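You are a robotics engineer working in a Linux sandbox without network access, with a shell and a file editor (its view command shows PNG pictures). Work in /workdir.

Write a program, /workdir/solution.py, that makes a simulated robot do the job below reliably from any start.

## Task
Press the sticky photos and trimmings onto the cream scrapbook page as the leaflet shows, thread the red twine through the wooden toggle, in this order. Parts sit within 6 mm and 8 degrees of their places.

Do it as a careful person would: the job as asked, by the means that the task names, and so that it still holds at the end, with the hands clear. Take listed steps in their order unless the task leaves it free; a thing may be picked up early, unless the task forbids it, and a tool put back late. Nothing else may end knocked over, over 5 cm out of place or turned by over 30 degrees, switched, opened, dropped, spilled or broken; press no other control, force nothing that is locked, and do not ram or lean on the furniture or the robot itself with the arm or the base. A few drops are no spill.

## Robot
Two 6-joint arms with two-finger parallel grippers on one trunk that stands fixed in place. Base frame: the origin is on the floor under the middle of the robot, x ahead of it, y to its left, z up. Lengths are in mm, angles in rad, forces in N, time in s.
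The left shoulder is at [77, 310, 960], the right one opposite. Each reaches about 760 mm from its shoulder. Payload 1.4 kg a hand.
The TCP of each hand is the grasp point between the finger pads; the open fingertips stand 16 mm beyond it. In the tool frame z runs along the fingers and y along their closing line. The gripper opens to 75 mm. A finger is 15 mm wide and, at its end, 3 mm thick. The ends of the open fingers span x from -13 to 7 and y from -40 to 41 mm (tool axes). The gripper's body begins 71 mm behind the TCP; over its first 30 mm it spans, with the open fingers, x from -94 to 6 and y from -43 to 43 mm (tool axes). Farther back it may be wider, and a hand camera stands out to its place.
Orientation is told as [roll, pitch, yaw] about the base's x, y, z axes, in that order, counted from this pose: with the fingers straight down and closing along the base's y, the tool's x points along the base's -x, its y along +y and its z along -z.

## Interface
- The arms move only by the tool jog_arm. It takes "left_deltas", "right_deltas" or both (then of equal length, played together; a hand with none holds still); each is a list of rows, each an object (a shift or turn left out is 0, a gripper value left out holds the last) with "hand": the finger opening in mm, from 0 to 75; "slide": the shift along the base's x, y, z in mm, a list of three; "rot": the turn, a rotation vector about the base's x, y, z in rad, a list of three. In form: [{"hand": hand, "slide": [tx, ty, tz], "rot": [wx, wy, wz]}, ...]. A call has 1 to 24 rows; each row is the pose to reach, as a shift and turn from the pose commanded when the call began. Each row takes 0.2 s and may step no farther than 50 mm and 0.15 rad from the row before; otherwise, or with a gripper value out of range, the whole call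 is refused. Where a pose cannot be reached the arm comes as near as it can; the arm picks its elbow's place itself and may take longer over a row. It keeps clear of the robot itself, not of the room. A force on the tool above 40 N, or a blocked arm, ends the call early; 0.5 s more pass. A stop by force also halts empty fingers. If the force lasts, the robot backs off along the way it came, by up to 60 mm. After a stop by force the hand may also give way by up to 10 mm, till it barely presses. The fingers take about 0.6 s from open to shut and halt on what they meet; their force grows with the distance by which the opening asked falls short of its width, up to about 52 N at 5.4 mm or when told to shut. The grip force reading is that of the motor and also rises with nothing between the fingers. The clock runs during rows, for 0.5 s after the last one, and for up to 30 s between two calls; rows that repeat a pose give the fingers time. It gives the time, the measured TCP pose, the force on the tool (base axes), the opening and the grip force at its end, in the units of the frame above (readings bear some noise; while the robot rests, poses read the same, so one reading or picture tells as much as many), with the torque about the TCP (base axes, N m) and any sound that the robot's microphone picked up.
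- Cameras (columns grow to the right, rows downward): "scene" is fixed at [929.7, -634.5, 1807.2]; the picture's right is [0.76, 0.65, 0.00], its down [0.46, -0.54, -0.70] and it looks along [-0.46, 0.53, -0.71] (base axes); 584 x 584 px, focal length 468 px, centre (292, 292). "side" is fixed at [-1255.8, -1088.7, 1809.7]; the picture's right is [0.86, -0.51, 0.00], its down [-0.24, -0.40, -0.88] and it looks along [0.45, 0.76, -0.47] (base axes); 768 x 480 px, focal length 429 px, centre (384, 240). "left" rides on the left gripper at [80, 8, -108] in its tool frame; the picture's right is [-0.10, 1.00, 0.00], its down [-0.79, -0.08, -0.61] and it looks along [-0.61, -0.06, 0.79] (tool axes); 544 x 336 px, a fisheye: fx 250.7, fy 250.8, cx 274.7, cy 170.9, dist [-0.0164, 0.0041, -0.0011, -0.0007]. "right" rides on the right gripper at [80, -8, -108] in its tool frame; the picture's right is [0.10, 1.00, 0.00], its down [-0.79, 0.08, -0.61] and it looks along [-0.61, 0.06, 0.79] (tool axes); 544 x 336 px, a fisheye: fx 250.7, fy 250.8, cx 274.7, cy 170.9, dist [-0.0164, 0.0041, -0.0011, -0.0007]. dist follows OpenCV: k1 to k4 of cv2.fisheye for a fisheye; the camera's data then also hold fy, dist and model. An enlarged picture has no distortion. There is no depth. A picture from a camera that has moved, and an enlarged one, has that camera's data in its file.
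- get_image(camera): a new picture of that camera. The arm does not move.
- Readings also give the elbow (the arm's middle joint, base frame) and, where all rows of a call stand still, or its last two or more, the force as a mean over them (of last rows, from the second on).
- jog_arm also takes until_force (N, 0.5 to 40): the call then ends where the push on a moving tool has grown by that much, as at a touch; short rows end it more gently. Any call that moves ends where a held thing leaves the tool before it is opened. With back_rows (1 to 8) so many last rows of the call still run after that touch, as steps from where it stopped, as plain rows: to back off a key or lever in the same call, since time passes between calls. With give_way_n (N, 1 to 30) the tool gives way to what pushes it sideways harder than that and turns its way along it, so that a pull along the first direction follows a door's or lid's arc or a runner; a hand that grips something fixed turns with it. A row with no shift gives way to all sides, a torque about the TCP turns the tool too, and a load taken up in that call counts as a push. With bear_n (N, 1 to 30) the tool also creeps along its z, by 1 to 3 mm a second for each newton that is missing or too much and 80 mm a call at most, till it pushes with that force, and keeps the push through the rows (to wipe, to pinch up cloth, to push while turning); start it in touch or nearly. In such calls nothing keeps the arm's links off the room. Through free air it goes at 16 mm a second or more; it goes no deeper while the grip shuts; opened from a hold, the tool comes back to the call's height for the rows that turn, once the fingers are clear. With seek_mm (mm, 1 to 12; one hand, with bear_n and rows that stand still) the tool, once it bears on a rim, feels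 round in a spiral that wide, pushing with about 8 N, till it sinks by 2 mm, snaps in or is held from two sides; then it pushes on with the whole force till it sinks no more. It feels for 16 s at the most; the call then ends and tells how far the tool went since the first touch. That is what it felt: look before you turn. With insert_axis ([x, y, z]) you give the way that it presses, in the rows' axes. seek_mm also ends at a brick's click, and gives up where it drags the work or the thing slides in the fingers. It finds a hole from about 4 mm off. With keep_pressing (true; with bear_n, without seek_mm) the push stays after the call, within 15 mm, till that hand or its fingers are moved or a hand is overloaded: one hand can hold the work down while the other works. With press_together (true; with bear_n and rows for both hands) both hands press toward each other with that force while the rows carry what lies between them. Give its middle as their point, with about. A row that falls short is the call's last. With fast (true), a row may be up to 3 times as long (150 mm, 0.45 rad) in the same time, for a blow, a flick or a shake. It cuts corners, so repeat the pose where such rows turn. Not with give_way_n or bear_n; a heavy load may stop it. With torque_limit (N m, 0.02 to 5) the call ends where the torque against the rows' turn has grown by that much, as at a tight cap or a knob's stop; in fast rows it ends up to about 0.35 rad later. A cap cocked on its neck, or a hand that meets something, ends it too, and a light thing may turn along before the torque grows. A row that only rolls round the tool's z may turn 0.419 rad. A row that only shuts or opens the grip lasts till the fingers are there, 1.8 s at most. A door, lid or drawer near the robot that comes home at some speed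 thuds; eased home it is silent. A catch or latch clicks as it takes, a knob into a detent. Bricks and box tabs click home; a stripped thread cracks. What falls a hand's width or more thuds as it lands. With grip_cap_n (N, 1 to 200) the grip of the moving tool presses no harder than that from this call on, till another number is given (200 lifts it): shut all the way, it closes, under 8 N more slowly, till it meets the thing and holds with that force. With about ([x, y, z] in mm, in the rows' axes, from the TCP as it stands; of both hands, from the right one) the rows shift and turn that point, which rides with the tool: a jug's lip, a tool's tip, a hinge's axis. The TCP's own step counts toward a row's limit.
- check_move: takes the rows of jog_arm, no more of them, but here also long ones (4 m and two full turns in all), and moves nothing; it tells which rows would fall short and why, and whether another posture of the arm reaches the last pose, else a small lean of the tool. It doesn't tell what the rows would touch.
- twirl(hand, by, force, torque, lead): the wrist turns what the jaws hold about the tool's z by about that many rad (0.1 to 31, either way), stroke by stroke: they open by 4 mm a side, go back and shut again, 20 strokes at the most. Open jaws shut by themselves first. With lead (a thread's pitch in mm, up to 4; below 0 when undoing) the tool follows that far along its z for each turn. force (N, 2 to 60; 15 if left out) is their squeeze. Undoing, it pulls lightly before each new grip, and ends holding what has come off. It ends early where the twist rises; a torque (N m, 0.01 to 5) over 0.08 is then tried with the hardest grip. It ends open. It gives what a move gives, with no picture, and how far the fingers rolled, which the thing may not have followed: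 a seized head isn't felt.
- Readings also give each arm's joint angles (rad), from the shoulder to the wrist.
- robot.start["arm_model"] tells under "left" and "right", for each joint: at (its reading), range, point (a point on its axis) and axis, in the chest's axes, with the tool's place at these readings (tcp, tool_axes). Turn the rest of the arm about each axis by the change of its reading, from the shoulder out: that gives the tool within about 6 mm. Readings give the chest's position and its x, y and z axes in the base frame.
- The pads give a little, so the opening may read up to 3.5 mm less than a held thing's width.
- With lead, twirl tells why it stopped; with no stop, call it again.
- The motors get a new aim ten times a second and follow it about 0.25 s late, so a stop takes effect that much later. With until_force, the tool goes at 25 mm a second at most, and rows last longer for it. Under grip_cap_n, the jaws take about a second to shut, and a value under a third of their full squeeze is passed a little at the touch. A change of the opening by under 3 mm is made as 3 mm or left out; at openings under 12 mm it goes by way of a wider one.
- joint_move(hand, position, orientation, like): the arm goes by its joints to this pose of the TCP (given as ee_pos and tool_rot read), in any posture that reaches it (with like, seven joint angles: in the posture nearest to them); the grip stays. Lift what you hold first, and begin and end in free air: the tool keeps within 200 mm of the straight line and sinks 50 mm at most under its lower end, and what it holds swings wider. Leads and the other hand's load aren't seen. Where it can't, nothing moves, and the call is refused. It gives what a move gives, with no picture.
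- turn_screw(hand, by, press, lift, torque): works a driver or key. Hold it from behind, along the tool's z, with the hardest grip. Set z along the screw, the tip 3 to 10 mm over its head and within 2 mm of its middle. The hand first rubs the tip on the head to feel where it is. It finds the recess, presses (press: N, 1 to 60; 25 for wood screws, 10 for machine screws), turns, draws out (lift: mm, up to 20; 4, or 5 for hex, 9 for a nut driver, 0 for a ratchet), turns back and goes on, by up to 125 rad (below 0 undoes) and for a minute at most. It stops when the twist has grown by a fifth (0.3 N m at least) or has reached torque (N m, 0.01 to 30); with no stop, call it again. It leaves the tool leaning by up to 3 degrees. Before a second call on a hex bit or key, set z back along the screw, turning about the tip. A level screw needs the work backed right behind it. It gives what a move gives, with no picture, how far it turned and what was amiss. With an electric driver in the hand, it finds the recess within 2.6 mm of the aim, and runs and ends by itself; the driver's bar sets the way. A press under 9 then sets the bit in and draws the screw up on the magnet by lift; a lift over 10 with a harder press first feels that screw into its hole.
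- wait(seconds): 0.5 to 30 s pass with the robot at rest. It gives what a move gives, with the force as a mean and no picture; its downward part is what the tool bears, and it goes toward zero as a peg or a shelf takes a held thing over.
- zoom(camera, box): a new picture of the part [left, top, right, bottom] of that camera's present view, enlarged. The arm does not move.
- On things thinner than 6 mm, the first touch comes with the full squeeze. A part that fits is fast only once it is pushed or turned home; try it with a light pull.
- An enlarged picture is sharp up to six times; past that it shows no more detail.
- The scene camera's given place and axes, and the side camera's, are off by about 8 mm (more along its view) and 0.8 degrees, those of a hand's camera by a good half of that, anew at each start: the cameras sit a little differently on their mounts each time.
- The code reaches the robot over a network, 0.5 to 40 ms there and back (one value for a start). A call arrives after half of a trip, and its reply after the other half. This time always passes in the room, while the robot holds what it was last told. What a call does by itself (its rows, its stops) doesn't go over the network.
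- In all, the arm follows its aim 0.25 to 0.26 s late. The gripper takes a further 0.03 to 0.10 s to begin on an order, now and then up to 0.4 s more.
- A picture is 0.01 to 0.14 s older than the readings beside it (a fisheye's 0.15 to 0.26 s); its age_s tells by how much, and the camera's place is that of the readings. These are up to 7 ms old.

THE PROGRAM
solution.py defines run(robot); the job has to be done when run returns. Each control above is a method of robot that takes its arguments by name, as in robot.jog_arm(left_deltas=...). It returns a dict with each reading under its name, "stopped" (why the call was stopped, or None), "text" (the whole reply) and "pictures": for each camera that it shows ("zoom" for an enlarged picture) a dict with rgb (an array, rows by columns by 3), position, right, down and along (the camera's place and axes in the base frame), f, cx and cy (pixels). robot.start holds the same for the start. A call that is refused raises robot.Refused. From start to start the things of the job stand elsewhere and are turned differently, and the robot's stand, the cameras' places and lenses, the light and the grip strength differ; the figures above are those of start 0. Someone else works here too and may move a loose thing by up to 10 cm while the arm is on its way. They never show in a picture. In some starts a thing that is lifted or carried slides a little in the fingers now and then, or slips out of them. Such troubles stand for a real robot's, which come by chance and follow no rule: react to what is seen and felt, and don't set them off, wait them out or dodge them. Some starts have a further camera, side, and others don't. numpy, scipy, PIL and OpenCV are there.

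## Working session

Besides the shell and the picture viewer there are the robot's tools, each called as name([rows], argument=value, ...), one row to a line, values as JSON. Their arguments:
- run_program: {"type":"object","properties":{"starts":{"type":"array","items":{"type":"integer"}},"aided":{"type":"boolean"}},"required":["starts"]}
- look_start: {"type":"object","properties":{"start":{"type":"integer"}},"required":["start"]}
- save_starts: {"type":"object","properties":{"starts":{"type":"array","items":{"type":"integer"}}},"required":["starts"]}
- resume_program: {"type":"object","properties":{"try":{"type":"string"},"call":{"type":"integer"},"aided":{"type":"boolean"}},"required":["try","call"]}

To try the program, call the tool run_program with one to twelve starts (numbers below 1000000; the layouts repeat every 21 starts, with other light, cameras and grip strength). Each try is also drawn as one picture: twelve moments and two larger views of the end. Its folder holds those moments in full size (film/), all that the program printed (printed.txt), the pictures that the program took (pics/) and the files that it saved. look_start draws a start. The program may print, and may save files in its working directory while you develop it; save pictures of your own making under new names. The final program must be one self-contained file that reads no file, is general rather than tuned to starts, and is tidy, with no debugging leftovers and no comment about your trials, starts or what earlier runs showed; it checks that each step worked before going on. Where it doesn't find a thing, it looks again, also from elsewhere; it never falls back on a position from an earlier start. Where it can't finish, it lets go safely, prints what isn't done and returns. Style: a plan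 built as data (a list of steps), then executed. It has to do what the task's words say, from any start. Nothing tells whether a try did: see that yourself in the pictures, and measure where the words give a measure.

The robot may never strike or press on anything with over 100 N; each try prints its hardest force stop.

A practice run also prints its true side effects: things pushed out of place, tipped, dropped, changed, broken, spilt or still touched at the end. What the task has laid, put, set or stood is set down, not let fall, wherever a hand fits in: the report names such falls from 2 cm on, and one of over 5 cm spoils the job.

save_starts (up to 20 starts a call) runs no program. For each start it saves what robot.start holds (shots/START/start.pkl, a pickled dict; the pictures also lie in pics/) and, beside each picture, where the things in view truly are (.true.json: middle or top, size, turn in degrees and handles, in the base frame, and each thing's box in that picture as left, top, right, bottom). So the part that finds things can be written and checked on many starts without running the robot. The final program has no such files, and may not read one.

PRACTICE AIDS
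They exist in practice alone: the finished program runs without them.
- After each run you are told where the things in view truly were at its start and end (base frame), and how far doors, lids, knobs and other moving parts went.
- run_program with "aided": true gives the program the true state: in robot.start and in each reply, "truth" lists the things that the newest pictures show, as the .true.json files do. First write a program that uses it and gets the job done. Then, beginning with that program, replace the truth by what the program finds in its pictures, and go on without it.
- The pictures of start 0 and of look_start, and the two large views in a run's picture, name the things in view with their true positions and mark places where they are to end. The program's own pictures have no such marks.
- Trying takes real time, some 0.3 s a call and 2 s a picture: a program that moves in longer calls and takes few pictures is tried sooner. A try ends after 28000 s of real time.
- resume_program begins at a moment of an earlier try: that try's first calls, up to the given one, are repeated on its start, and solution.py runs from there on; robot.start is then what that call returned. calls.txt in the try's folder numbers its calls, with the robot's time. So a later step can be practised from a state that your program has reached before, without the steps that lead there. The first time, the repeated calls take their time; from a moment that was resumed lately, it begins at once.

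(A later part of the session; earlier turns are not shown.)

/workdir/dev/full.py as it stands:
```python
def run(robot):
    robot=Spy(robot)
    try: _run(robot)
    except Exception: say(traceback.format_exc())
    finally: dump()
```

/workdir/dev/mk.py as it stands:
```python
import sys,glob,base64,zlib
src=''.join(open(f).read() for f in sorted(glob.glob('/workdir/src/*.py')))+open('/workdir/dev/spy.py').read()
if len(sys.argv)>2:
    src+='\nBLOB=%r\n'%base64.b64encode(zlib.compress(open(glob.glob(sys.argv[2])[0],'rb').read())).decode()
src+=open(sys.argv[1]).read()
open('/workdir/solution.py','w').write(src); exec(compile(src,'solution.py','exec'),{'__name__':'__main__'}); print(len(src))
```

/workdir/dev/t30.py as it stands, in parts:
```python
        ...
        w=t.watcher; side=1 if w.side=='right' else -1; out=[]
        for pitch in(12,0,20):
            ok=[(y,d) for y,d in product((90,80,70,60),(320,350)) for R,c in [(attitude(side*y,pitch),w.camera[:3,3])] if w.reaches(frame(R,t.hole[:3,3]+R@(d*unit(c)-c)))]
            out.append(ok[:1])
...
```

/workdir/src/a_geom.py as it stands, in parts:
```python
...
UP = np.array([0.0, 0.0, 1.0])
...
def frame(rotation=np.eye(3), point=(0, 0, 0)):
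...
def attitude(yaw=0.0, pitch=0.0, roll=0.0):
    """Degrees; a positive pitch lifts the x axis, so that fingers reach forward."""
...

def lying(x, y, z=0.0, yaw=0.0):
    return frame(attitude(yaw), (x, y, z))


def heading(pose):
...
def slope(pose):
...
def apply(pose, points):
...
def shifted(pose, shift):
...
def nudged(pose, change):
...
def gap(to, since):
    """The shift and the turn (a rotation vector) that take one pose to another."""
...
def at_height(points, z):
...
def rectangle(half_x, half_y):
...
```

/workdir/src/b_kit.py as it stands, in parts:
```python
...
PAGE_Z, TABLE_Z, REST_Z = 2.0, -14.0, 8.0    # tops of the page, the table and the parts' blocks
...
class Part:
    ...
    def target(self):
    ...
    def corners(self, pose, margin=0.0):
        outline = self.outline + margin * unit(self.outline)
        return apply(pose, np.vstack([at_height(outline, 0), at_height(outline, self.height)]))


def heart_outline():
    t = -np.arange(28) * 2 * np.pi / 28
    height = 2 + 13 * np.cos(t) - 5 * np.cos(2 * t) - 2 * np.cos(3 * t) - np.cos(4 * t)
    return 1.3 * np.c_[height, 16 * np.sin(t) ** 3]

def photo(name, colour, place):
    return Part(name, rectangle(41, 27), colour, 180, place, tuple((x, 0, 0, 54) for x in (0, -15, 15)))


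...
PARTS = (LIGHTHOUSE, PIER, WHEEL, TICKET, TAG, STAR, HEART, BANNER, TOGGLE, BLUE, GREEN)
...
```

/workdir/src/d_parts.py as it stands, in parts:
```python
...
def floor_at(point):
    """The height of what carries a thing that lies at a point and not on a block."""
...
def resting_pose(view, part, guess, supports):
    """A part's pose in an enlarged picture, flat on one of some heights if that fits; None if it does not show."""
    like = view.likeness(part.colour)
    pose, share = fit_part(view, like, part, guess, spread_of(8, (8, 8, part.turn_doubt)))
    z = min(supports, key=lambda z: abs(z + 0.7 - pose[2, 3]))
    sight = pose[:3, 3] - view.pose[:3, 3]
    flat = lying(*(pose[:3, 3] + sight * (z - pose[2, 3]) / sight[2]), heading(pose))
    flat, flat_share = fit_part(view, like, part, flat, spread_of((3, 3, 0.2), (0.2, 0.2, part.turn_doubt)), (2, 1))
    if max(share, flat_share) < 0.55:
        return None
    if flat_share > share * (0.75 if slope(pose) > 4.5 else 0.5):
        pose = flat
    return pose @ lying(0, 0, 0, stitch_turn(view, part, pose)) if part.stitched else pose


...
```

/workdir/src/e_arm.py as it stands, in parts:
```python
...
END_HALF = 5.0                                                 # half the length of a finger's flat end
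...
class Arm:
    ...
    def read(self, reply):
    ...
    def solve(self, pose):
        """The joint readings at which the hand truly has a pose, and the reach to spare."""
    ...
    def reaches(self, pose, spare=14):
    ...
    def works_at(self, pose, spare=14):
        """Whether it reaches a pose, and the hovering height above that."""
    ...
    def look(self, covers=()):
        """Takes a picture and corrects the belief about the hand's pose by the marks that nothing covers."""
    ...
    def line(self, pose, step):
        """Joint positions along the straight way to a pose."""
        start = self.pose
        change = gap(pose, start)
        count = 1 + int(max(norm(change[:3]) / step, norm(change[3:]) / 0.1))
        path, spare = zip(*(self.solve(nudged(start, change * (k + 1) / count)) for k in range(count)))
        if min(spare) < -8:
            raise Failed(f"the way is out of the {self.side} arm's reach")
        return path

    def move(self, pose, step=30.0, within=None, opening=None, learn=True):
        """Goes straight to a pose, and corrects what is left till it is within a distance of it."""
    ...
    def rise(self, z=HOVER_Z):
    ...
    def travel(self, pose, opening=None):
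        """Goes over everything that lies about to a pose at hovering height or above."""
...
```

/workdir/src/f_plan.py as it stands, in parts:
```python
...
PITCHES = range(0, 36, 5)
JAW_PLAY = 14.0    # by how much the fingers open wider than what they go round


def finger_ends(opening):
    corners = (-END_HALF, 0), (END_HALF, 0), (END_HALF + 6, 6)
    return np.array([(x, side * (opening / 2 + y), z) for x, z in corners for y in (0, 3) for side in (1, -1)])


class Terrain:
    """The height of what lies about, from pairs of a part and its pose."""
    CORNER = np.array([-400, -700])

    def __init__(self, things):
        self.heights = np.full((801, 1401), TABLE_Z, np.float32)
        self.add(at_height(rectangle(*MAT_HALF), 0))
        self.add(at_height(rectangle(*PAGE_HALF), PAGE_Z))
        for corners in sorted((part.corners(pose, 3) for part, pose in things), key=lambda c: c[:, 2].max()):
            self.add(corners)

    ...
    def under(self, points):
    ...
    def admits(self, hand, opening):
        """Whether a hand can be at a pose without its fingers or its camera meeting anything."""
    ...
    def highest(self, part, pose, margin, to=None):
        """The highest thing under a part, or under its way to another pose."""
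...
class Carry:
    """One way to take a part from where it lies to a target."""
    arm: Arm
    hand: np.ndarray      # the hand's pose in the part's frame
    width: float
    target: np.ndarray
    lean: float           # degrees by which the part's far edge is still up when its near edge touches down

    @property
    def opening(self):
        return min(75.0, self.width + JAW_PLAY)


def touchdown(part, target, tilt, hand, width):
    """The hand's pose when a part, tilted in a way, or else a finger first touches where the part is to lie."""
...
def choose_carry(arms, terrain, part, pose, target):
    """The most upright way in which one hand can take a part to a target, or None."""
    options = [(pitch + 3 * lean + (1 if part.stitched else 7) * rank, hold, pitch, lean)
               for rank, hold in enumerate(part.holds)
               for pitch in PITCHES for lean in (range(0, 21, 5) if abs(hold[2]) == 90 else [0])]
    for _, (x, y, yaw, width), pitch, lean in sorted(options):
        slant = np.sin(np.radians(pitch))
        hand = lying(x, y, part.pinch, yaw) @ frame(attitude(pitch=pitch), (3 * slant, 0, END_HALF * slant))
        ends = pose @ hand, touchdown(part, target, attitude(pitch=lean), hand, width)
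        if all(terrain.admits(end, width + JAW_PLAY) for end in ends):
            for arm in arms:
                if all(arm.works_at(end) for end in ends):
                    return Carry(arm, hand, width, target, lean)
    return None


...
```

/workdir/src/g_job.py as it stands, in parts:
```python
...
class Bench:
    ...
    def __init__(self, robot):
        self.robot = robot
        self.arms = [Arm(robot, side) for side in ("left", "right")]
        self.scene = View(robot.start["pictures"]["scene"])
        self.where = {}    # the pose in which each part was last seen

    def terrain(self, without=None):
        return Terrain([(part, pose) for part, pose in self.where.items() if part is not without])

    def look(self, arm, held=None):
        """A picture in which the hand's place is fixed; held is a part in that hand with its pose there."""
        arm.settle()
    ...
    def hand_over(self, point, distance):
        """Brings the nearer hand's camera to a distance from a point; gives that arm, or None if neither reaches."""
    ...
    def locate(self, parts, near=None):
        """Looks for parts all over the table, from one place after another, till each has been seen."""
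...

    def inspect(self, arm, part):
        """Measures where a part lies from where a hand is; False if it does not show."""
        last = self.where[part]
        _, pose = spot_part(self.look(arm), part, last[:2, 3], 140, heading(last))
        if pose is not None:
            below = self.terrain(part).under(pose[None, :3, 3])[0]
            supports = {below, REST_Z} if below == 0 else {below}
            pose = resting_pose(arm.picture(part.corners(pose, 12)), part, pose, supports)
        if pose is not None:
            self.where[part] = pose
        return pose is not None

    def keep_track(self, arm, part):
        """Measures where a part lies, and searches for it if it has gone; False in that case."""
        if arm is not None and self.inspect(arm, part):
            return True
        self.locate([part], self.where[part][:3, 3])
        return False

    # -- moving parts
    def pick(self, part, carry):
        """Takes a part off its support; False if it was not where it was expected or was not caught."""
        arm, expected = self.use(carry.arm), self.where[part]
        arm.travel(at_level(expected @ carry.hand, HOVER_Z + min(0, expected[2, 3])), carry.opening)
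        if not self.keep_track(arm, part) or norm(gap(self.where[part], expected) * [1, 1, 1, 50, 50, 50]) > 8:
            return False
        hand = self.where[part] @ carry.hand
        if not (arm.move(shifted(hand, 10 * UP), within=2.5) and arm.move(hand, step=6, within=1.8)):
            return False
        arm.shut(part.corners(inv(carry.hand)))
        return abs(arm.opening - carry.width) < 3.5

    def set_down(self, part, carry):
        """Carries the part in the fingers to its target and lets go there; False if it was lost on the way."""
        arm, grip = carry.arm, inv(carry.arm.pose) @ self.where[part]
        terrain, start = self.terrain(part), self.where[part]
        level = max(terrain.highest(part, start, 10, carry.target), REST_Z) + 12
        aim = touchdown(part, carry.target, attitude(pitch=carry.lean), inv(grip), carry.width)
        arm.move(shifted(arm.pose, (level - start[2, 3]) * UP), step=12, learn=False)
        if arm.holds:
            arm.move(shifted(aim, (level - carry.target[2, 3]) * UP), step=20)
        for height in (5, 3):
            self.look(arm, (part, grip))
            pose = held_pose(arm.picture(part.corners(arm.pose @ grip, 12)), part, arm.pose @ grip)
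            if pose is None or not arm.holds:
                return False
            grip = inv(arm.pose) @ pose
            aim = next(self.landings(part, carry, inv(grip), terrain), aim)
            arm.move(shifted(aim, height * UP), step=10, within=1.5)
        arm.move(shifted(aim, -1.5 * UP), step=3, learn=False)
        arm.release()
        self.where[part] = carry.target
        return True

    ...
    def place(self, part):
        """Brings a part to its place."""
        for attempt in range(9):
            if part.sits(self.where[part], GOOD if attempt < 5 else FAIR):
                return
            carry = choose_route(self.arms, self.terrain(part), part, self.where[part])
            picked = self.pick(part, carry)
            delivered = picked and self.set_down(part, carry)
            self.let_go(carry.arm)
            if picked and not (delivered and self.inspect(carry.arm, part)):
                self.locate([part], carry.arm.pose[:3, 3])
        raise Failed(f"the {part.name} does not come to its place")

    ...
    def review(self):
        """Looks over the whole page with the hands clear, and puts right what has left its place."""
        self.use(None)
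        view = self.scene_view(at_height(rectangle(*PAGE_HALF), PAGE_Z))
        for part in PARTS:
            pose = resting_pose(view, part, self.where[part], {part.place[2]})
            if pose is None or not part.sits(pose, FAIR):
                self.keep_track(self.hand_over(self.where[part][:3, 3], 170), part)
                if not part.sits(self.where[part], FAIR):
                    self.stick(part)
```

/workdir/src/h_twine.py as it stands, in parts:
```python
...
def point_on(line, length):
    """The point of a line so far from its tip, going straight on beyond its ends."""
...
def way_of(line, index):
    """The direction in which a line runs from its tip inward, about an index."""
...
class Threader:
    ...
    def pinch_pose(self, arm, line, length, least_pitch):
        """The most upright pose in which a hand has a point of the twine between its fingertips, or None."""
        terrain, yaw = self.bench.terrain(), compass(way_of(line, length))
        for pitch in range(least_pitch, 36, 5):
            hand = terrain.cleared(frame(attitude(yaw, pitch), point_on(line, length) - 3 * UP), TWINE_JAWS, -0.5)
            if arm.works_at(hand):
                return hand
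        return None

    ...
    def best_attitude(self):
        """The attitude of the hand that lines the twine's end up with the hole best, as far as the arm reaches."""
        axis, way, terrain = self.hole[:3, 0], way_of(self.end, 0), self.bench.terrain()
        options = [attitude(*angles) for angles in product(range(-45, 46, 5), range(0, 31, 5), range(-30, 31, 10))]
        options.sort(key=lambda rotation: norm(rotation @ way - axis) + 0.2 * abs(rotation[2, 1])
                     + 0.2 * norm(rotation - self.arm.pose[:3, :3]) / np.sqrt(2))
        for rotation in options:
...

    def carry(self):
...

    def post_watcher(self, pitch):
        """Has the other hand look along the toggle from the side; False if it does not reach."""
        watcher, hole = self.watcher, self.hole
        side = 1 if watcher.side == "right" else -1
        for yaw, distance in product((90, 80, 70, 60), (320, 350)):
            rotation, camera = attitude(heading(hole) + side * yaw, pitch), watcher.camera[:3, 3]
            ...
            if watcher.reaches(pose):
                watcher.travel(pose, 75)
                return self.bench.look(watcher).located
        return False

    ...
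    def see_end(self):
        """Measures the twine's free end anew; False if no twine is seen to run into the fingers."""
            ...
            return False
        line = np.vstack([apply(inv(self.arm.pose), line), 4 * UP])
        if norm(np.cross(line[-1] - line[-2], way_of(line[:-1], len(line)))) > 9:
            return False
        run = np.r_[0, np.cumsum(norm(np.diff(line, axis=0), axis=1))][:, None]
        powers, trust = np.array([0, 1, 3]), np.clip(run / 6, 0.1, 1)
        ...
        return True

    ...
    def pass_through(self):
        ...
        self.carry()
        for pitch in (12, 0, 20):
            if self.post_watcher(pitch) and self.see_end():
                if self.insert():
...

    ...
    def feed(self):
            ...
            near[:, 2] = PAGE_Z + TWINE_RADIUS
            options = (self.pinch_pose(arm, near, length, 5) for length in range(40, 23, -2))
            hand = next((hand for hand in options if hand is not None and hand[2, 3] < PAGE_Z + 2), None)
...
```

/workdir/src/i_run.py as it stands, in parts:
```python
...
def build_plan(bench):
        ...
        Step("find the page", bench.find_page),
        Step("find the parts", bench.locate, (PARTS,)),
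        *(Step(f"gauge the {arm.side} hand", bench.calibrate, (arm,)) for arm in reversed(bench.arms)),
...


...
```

```bash
cd /workdir; python - <<'E'
def sub(f,a,b):
    s=open('src/'+f).read(); assert s.count(a)==1,(f,a,s.count(a)); open('src/'+f,'w').write(s.replace(a,b))
# resting pose
sub('d_parts.py','''    if flat_share > share * (0.75 if slope(pose) > 4.5 else 0.5):
        pose = flat
''','''    askew = slope(pose) > (8 if part.stitched else 3.5) and share > flat_share + 0.04
    if not askew and flat_share > share / 2:
        pose = flat
''')
sub('d_parts.py','flat on one of some heights if that fits; None','flat on one of some heights unless askew; None')
sub('b_kit.py',"for x in (0, -15, 15)))","for x in (0, -15, 15, -30, 30)))")
sub('b_kit.py','''        return apply(pose, np.vstack([at_height(outline, 0), at_height(outline, self.height)]))
''','''        return apply(pose, np.vstack([at_height(outline, 0), at_height(outline, self.height)]))

    def block(self, pose):
        """The top of the block on which it waits at a pose, with a margin."""
        top = at_height(rectangle(*0.6 * self.outline.max(0) + 2.5), 0)
        return apply(lying(*pose[:2, 3], REST_Z, heading(pose)), top)
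''')
# straight ways keep clear of the wrist's stop
sub('e_arm.py','''        start = self.pose
        change = gap(pose, start)
        count = 1 + int(max(norm(change[:3]) / step, norm(change[3:]) / 0.1))
        path, spare = zip(*(self.solve(nudged(start, change * (k + 1) / count)) for k in range(count)))
''','''        start, end = (np.r_[p[:3, 3], angles(p)] for p in (self.pose, pose))
        count = 1 + int(max(norm((end - start)[:3]) / step, norm((end - start)[3:]) / 6))
        way = np.linspace(start, end, count + 1)[1:]
        path, spare = zip(*(self.solve(frame(attitude(*stop[3:]), stop[:3])) for stop in way))
''')
sub('a_geom.py','''def lying(''','''def angles(pose):
    """The yaw, pitch and roll of a pose's attitude."""
    return Rotation.from_matrix(pose[:3, :3]).as_euler("ZYX", degrees=True) * [1, -1, 1]


def lying(''')
sub('h_twine.py',"[attitude(*angles) for angles in product(","[attitude(*turns) for turns in product(")
# planning
sub('f_plan.py','''JAW_PLAY = 14.0    # by how much the fingers open wider than what they go round
''','''# By how much the fingers open wider than a part, how much higher than usual they take it, and what that costs.
PINCHES = ((14, 0, 0), (14, 2.5, 40), (8, 0, 60), (8, 2.5, 80))
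''')
sub('f_plan.py',"(END_HALF, 0), (END_HALF + 6, 6)","(END_HALF, 0), (END_HALF + 3, 3), (END_HALF + 6, 6)")
sub('f_plan.py','''from pairs of a part and its pose."""''','''from the corners of each thing."""''')
sub('f_plan.py',"sorted((part.corners(pose, 3) for part, pose in things), key=lambda c: c[:, 2].max())","sorted(things, key=lambda corners: corners[:, 2].max())")
sub('f_plan.py','''    width: float
    target: np.ndarray
    lean: float           # degrees by which the part's far edge is still up when its near edge touches down

    @property
    def opening(self):
        return min(75.0, self.width + JAW_PLAY)
''','''    width: float
    opening: float
    target: np.ndarray
    lean: float           # degrees by which the part's far edge is still up when its near edge touches down
''')
sub('f_plan.py','''    options = [(pitch + 3 * lean + (1 if part.stitched else 7) * rank, hold, pitch, lean)
               for rank, hold in enumerate(part.holds)
               for pitch in PITCHES for lean in (range(0, 21, 5) if abs(hold[2]) == 90 else [0])]
    for _, (x, y, yaw, width), pitch, lean in sorted(options):
        slant = np.sin(np.radians(pitch))
        hand = lying(x, y, part.pinch, yaw) @ frame(attitude(pitch=pitch), (3 * slant, 0, END_HALF * slant))
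        ends = pose @ hand, touchdown(part, target, attitude(pitch=lean), hand, width)
        if all(terrain.admits(end, width + JAW_PLAY) for end in ends):
            for arm in arms:
                if all(arm.works_at(end) for end in ends):
                    return Carry(arm, hand, width, target, lean)
''','''    options = [(cost + pitch + 3 * lean + (1 if part.stitched else 7) * rank, hold, pitch, lean, play, higher)
               for rank, hold in enumerate(part.holds) for play, higher, cost in PINCHES
               for pitch in PITCHES for lean in (range(0, 21, 5) if abs(hold[2]) == 90 else [0])]
    for _, (x, y, yaw, width), pitch, lean, play, higher in sorted(options):
        slant = np.sin(np.radians(pitch))
        hand = lying(x, y, part.pinch + higher, yaw) @ frame(attitude(pitch=pitch), (3 * slant, 0, END_HALF * slant))
        ends = pose @ hand, touchdown(part, target, attitude(pitch=lean), hand, width)
        if all(terrain.admits(end, width + play) for end in ends):
            for arm in arms:
                if all(arm.works_at(end) for end in ends):
                    return Carry(arm, hand, width, width + play, target, lean)
''')
# job
sub('g_job.py','''        self.where = {}    # the pose in which each part was last seen

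    def terrain(self, without=None):
        return Terrain([(part, pose) for part, pose in self.where.items() if part is not without])
''','''        self.where = {}    # the pose in which each part was last seen
        self.blocks = []

    def terrain(self, without=None):
        parts = [part.corners(pose, 3) for part, pose in self.where.items() if part is not without]
        return Terrain(self.blocks + parts)
''')
sub('g_job.py','''    def inspect(self, arm, part):''','''    def find_parts(self):
        self.locate(PARTS)
        for part, pose in self.where.items():
            if floor_at(pose[:3, 3]) == 0:
                self.where[part] = lying(*pose[:2, 3], REST_Z, heading(pose))
                self.blocks.append(part.block(pose))

    def inspect(self, arm, part):''')
sub('g_job.py','''            below = self.terrain(part).under(pose[None, :3, 3])[0]
            supports = {below, REST_Z} if below == 0 else {below}
''','''            terrain = self.terrain(part)
            below = terrain.under(pose[None, :3, 3])[0]
            supports = {below, terrain.highest(part, pose, -4), below or REST_Z}
''')
sub('g_job.py','''    def keep_track(self, arm, part):
        """Measures where a part lies, and searches for it if it has gone; False in that case."""
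        if arm is not None and self.inspect(arm, part):
            return True
        self.locate([part], self.where[part][:3, 3])
        return False
''','''    def look_closely(self, part):
        arm = self.hand_over(self.where[part][:3, 3], 210)
        return arm is not None and self.inspect(arm, part)

    def search(self, part, near):
        """Finds a part that has gone astray."""
        self.locate([part], near)
        self.look_closely(part)

    def keep_track(self, arm, part):
        """Measures where a part lies, and searches for it if it has gone; False in that case."""
        seen = self.inspect(arm, part)
        if not seen:
            self.search(part, self.where[part][:3, 3])
        return seen
''')
sub('g_job.py','''        if not self.keep_track(arm, part) or norm(gap(self.where[part], expected) * [1, 1, 1, 50, 50, 50]) > 8:
            return False
        hand = self.where[part] @ carry.hand
''','''        if not self.keep_track(arm, part) or norm(gap(self.where[part], expected) * [1, 1, 0.5, 20, 20, 50]) > 8:
            return False
        hand = self.where[part] @ carry.hand
        if not (arm.reaches(hand, 4) and self.terrain(part).admits(shifted(hand, UP), carry.opening - 4)):
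            return False
''')
sub('g_job.py','''        arm.move(shifted(arm.pose, (level - start[2, 3]) * UP), step=12, learn=False)
        if arm.holds:
            arm.move(shifted(aim, (level - carry.target[2, 3]) * UP), step=20)
''','''        lifted = arm.move(shifted(arm.pose, (level - start[2, 3]) * UP), step=12, learn=False)
        if not (lifted and arm.holds and arm.move(shifted(aim, (level - carry.target[2, 3]) * UP), step=20)):
            return False
''')
sub('g_job.py',"shifted(aim, -1.5 * UP)","shifted(aim, -0.8 * UP)")
sub('g_job.py',"                self.locate([part], carry.arm.pose[:3, 3])\n","                self.search(part, carry.arm.pose[:3, 3])\n")
sub('g_job.py','''                self.keep_track(self.hand_over(self.where[part][:3, 3], 170), part)
''','''                if not self.look_closely(part):
                    self.search(part, self.where[part][:3, 3])
''')
sub('i_run.py','bench.locate, (PARTS,))','bench.find_parts)')
# twine
sub('h_twine.py',"point_on(line, length) - 3 * UP)","point_on(line, length) - 5 * UP)")
sub('h_twine.py','''    def post_watcher(self, pitch):''','''    def post_watcher(self, pitch, least):''')
sub('h_twine.py','''from the side; False if it does not reach."""''','''from the side and some way off; False if it does not reach."""''')
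sub('h_twine.py',"product((90, 80, 70, 60), (320, 350))","product((90, 80, 70, 60), (least, least + 30))")
sub('h_twine.py','''                watcher.travel(pose, 75)
                return self.bench.look(watcher).located
''','''                watcher.rise()
                return watcher.move(pose, opening=75) and self.bench.look(watcher).located
''')
sub('h_twine.py','''        for pitch in (12, 0, 20):
            if self.post_watcher(pitch) and self.see_end():''','''        for pitch, distance in ((16, 400), (5, 450), (22, 450)):
            if self.post_watcher(pitch, distance) and self.see_end():''')
sub('h_twine.py','''        line = np.vstack([apply(inv(self.arm.pose), line), 4 * UP])
        if norm(np.cross(line[-1] - line[-2], way_of(line[:-1], len(line)))) > 9:
            return False
''','''        line, pads = apply(inv(self.arm.pose), line), np.outer(range(13), UP)
        miss = norm(np.cross(pads - line[-1], way_of(line, len(line))), axis=1)
        if miss.min() > 9:
            return False
        line = np.vstack([line, pads[miss.argmin()]])
''')
sub('h_twine.py',"range(40, 23, -2)","range(36, 23, -2)")
E
sed -i 's/for pitch in(12,0,20):/for pitch,dd in((16,400),(5,450),(22,450)):/; s/(320,350)/(dd,dd+30)/' dev/t30.py; python dev/t30.py; cat dev/t15.py
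```

```text
0 [ 495. -120.  754.]
   holder left [ -5.  -5. -20.] watch [[(90, 400)], [], [(90, 450)]]
   holder right [-5. -5.  0.] watch [[(90, 400)], [], [(90, 450)]]
   feed right [(0, 0), (0, 15), (5, 0)] [(np.float64(5.0), np.float64(2.0))] take [np.float64(20.0)]
1 [ 495. -170.  754.]
   holder left [ -0.  -5. -30.] watch [[(90, 400)], [], [(80, 450)]]
   holder right [ 0. -5.  0.] watch [[(90, 400)], [], [(90, 450)]]
   feed right [(0, 0), (0, 15), (0, -15)] [(np.float64(5.0), np.float64(2.0))] take [np.float64(20.0)]
2 [ 445. -120.  754.]
   holder left [ 0. -5.  0.] watch [[(90, 400)], [], [(90, 450)]]
   holder right [ 0. -5.  0.] watch [[(90, 400)], [], [(90, 450)]]
   feed right [(0, 0), (0, 15), (0, -15)] [(np.float64(5.0), np.float64(2.0))] take [np.float64(15.0)]
5 [445. -70. 754.]
   holder left [ 0. -5.  0.] watch [[(90, 400)], [], [(90, 450)]]
   holder right [ 0. -5.  0.] watch [[(90, 400)], [], [(90, 450)]]
   feed left [(0, 0), (0, 15), (0, -15)] [(np.float64(5.0), np.float64(2.0))] take [np.float64(15.0)]
6 [ 445. -220.  754.]
   holder left [  5.  -5. -20.] watch [[(90, 400)], [], [(80, 450)]]
   holder right [ 0. -5.  0.] watch [[(90, 400)], [], [(90, 450)]]
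   feed right [(0, 0), (0, 15), (0, -15)] [(np.float64(5.0), np.float64(2.0))] take [np.float64(15.0)]
7 [ 395. -220.  754.]
   holder left [  5.  -5. -10.] watch [[(90, 400)], [], [(80, 450)]]
   holder right [ 0. -5.  0.] watch [[(90, 400)], [], [(90, 450)]]
   feed right [(0, 0), (0, 15), (0, -15)] [(np.float64(5.0), np.float64(2.0))] take [np.float64(15.0)]
15 [445. -20. 754.]
   holder left [ 0. -5.  0.] watch [[(90, 400)], [], [(90, 450)]]
   holder right [ 0. -5. 10.] watch [[(90, 400)], [], [(90, 450)]]
   feed left [(0, 0), (0, 15), (0, -15)] [(np.float64(5.0), np.float64(2.0))] take [np.float64(15.0)]
17 [ 395. -120.  754.]
   holder left [ 0. -5.  0.] watch [[(90, 400)], [], [(90, 450)]]
   holder right [ 0. -5.  0.] watch [[(90, 400)], [], [(90, 450)]]
   feed right [(0, 0), (0, 15), (0, -15)] [(np.float64(5.0), np.float64(2.0))] take [np.float64(15.0)]
19 [ 445. -170.  754.]
   holder left [  5.  -5. -10.] watch [[(90, 400)], [], [(90, 450)]]
   holder right [ 0. -5.  0.] watch [[(90, 400)], [], [(90, 450)]]
   feed right [(0, 0), (0, 15), (0, -15)] [(np.float64(5.0), np.float64(2.0))] take [np.float64(15.0)]
exec(open('dev/lib.py').read())
for n in(0,1,2,5,6,7,15,17,19):
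    r=Stub(n); arms=[Arm(r,s) for s in('left','right')]
    for a in arms: a.board=frame(point=r.page)
    W={p:spot(p) for p in PARTS}; print(n,r.page); t=time.time()
    for p in PARTS:
        out=[]
        for k in range(3):
            T=Terrain([(q,W[q]) for q in PARTS if q is not p])
            try: c=choose_route(arms,T,p,W[p])
            except Failed as e: out.append(str(e)); W[p]=p.target; break
            out.append('%s hold(%.0f,%.0f,%.0f) p%.0f l%d z%.0f'%(c.arm.side[0],*c.hand[:2,3],heading(c.hand),slope(c.hand),c.lean,T.highest(p,W[p],8,c.target))); W[p]=c.target
            if np.allclose(c.target,p.target): break
            out.append('-> (%.0f,%.0f,%.0f)'%(*c.target[:2,3],heading(c.target)))
        a,h=choose_touch(arms,T,apply(W[p],(0,0,p.height)))
        print('   ',p.name[:8],*out,'| press',a.side[0],round(slope(h)))
    print(time.time()-t)
```

```bash
cd /workdir; sed -i 's/((16, 400), (5, 450), (22, 450))/((16, 400), (22, 450), (9, 390))/' src/h_twine.py; sed -i 's/((16,400),(5,450),(22,450))/((16,400),(22,450),(9,390))/' dev/t30.py; python dev/t30.py | grep holder | awk -F watch '{print $2}' | sort | uniq -c; sed -i 's/T=Terrain(\[(q,W\[q\]) for q in PARTS if q is not p\])/T=Terrain([q.corners(W[q],3) for q in PARTS if q is not p]+[q.block(spot(q)) for q in PARTS])/; s/for n in(0,1,2,5,6,7,15,17,19)/for n in(0,1,7,15)/' dev/t15.py; python dev/t15.py
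```

```text
      3  [[(90, 400)], [(80, 450)], [(90, 390)]]
      1  [[(90, 400)], [(90, 450)], [(80, 390)]]
     14  [[(90, 400)], [(90, 450)], [(90, 390)]]
0 [ 495. -120.  754.]
    lighthou l hold(1,0,0) p20 l0 z28 -> (-85,105,0) r hold(0,0,0) p0 l0 z2 | press r 0
    pier pho r hold(1,0,0) p15 l0 z9 | press r 5
    big whee l hold(1,0,0) p25 l0 z15 | press r 15
    fair tic r hold(1,0,0) p25 l0 z9 | press r 0
    journali r hold(0,2,90) p0 l0 z16 | press r 0
    yellow s r hold(2,-2,18) p20 l0 z9 | press r 20
    pink hea r hold(9,0,0) p35 l0 z9 | press l 35
    title ba l hold(0,0,-90) p0 l0 z28 -> (-115,60,0) r hold(0,1,90) p20 l10 z9 | press r 25
    wooden t l hold(0,0,0) p5 l0 z8 | press r 0
    blue but r hold(2,1,25) p35 l0 z22 | press r 0
    green bu r hold(0,0,0) p0 l0 z17 | press r 0
5.94066858291626
1 [ 495. -170.  754.]
    lighthou l hold(1,0,0) p20 l0 z28 -> (-85,105,0) r hold(0,0,0) p0 l0 z2 | press r 0
    pier pho r hold(1,0,0) p20 l0 z9 | press r 0
    big whee l hold(2,0,0) p35 l0 z15 | press r 10
    fair tic r hold(1,0,0) p25 l0 z9 | press r 0
    journali r hold(0,2,90) p0 l0 z16 | press r 0
    yellow s r hold(2,-2,18) p20 l0 z9 | press r 20
    pink hea r hold(8,0,0) p30 l0 z9 | press r 30
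    title ba r hold(0,-23,90) p35 l5 z9 | press r 20
    wooden t r hold(1,0,0) p10 l0 z8 | press r 0
    blue but r hold(1,1,25) p25 l0 z22 | press r 0
    green bu r hold(0,0,0) p0 l0 z17 | press r 0
1.8281686305999756
7 [ 395. -220.  754.]
    lighthou r hold(2,0,0) p35 l0 z15 | press r 0
    pier pho r hold(0,0,0) p0 l0 z9 | press r 0
    big whee r hold(1,0,0) p15 l0 z15 | press r 0
    fair tic r hold(1,0,0) p10 l0 z9 | press r 0
    journali r hold(0,2,-90) p0 l0 z16 | press r 0
    yellow s r hold(1,-2,18) p0 l0 z9 | press r 0
    pink hea r hold(7,0,0) p5 l0 z9 | press r 0
    title ba r hold(0,0,90) p5 l0 z9 | press r 0
    wooden t r hold(0,0,0) p0 l0 z8 | press r 0
    blue but r hold(0,0,0) p0 l0 z22 | press r 0
    green bu r hold(0,0,0) p0 l0 z17 | press r 0
0.3143610954284668
15 [445. -20. 754.]
    lighthou l hold(1,0,0) p30 l0 z15 | press r 0
    pier pho r hold(0,0,0) p5 l0 z9 | press r 5
    big whee l hold(1,0,0) p10 l0 z15 | press l 0
    fair tic r hold(0,0,90) p0 l0 z9 | press l 0
    journali r hold(0,2,90) p0 l0 z16 | press r 0
    yellow s r hold(1,-2,18) p10 l0 z9 | press r 15
    pink hea r hold(7,0,0) p0 l0 z9 -> (-115,15,0) l hold(8,0,0) p20 l0 z9 | press l 15
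    title ba l hold(0,-2,-90) p35 l5 z9 | press r 25
    wooden t l hold(0,0,0) p0 l0 z8 | press l 0
    blue but l hold(0,0,50) p0 l0 z22 | press r 0
    green bu r hold(0,0,0) p0 l0 z17 | press l 0
1.1410443782806396
```

```bash
cd /workdir; python dev/mk.py dev/full.py
```

```text
92058
```

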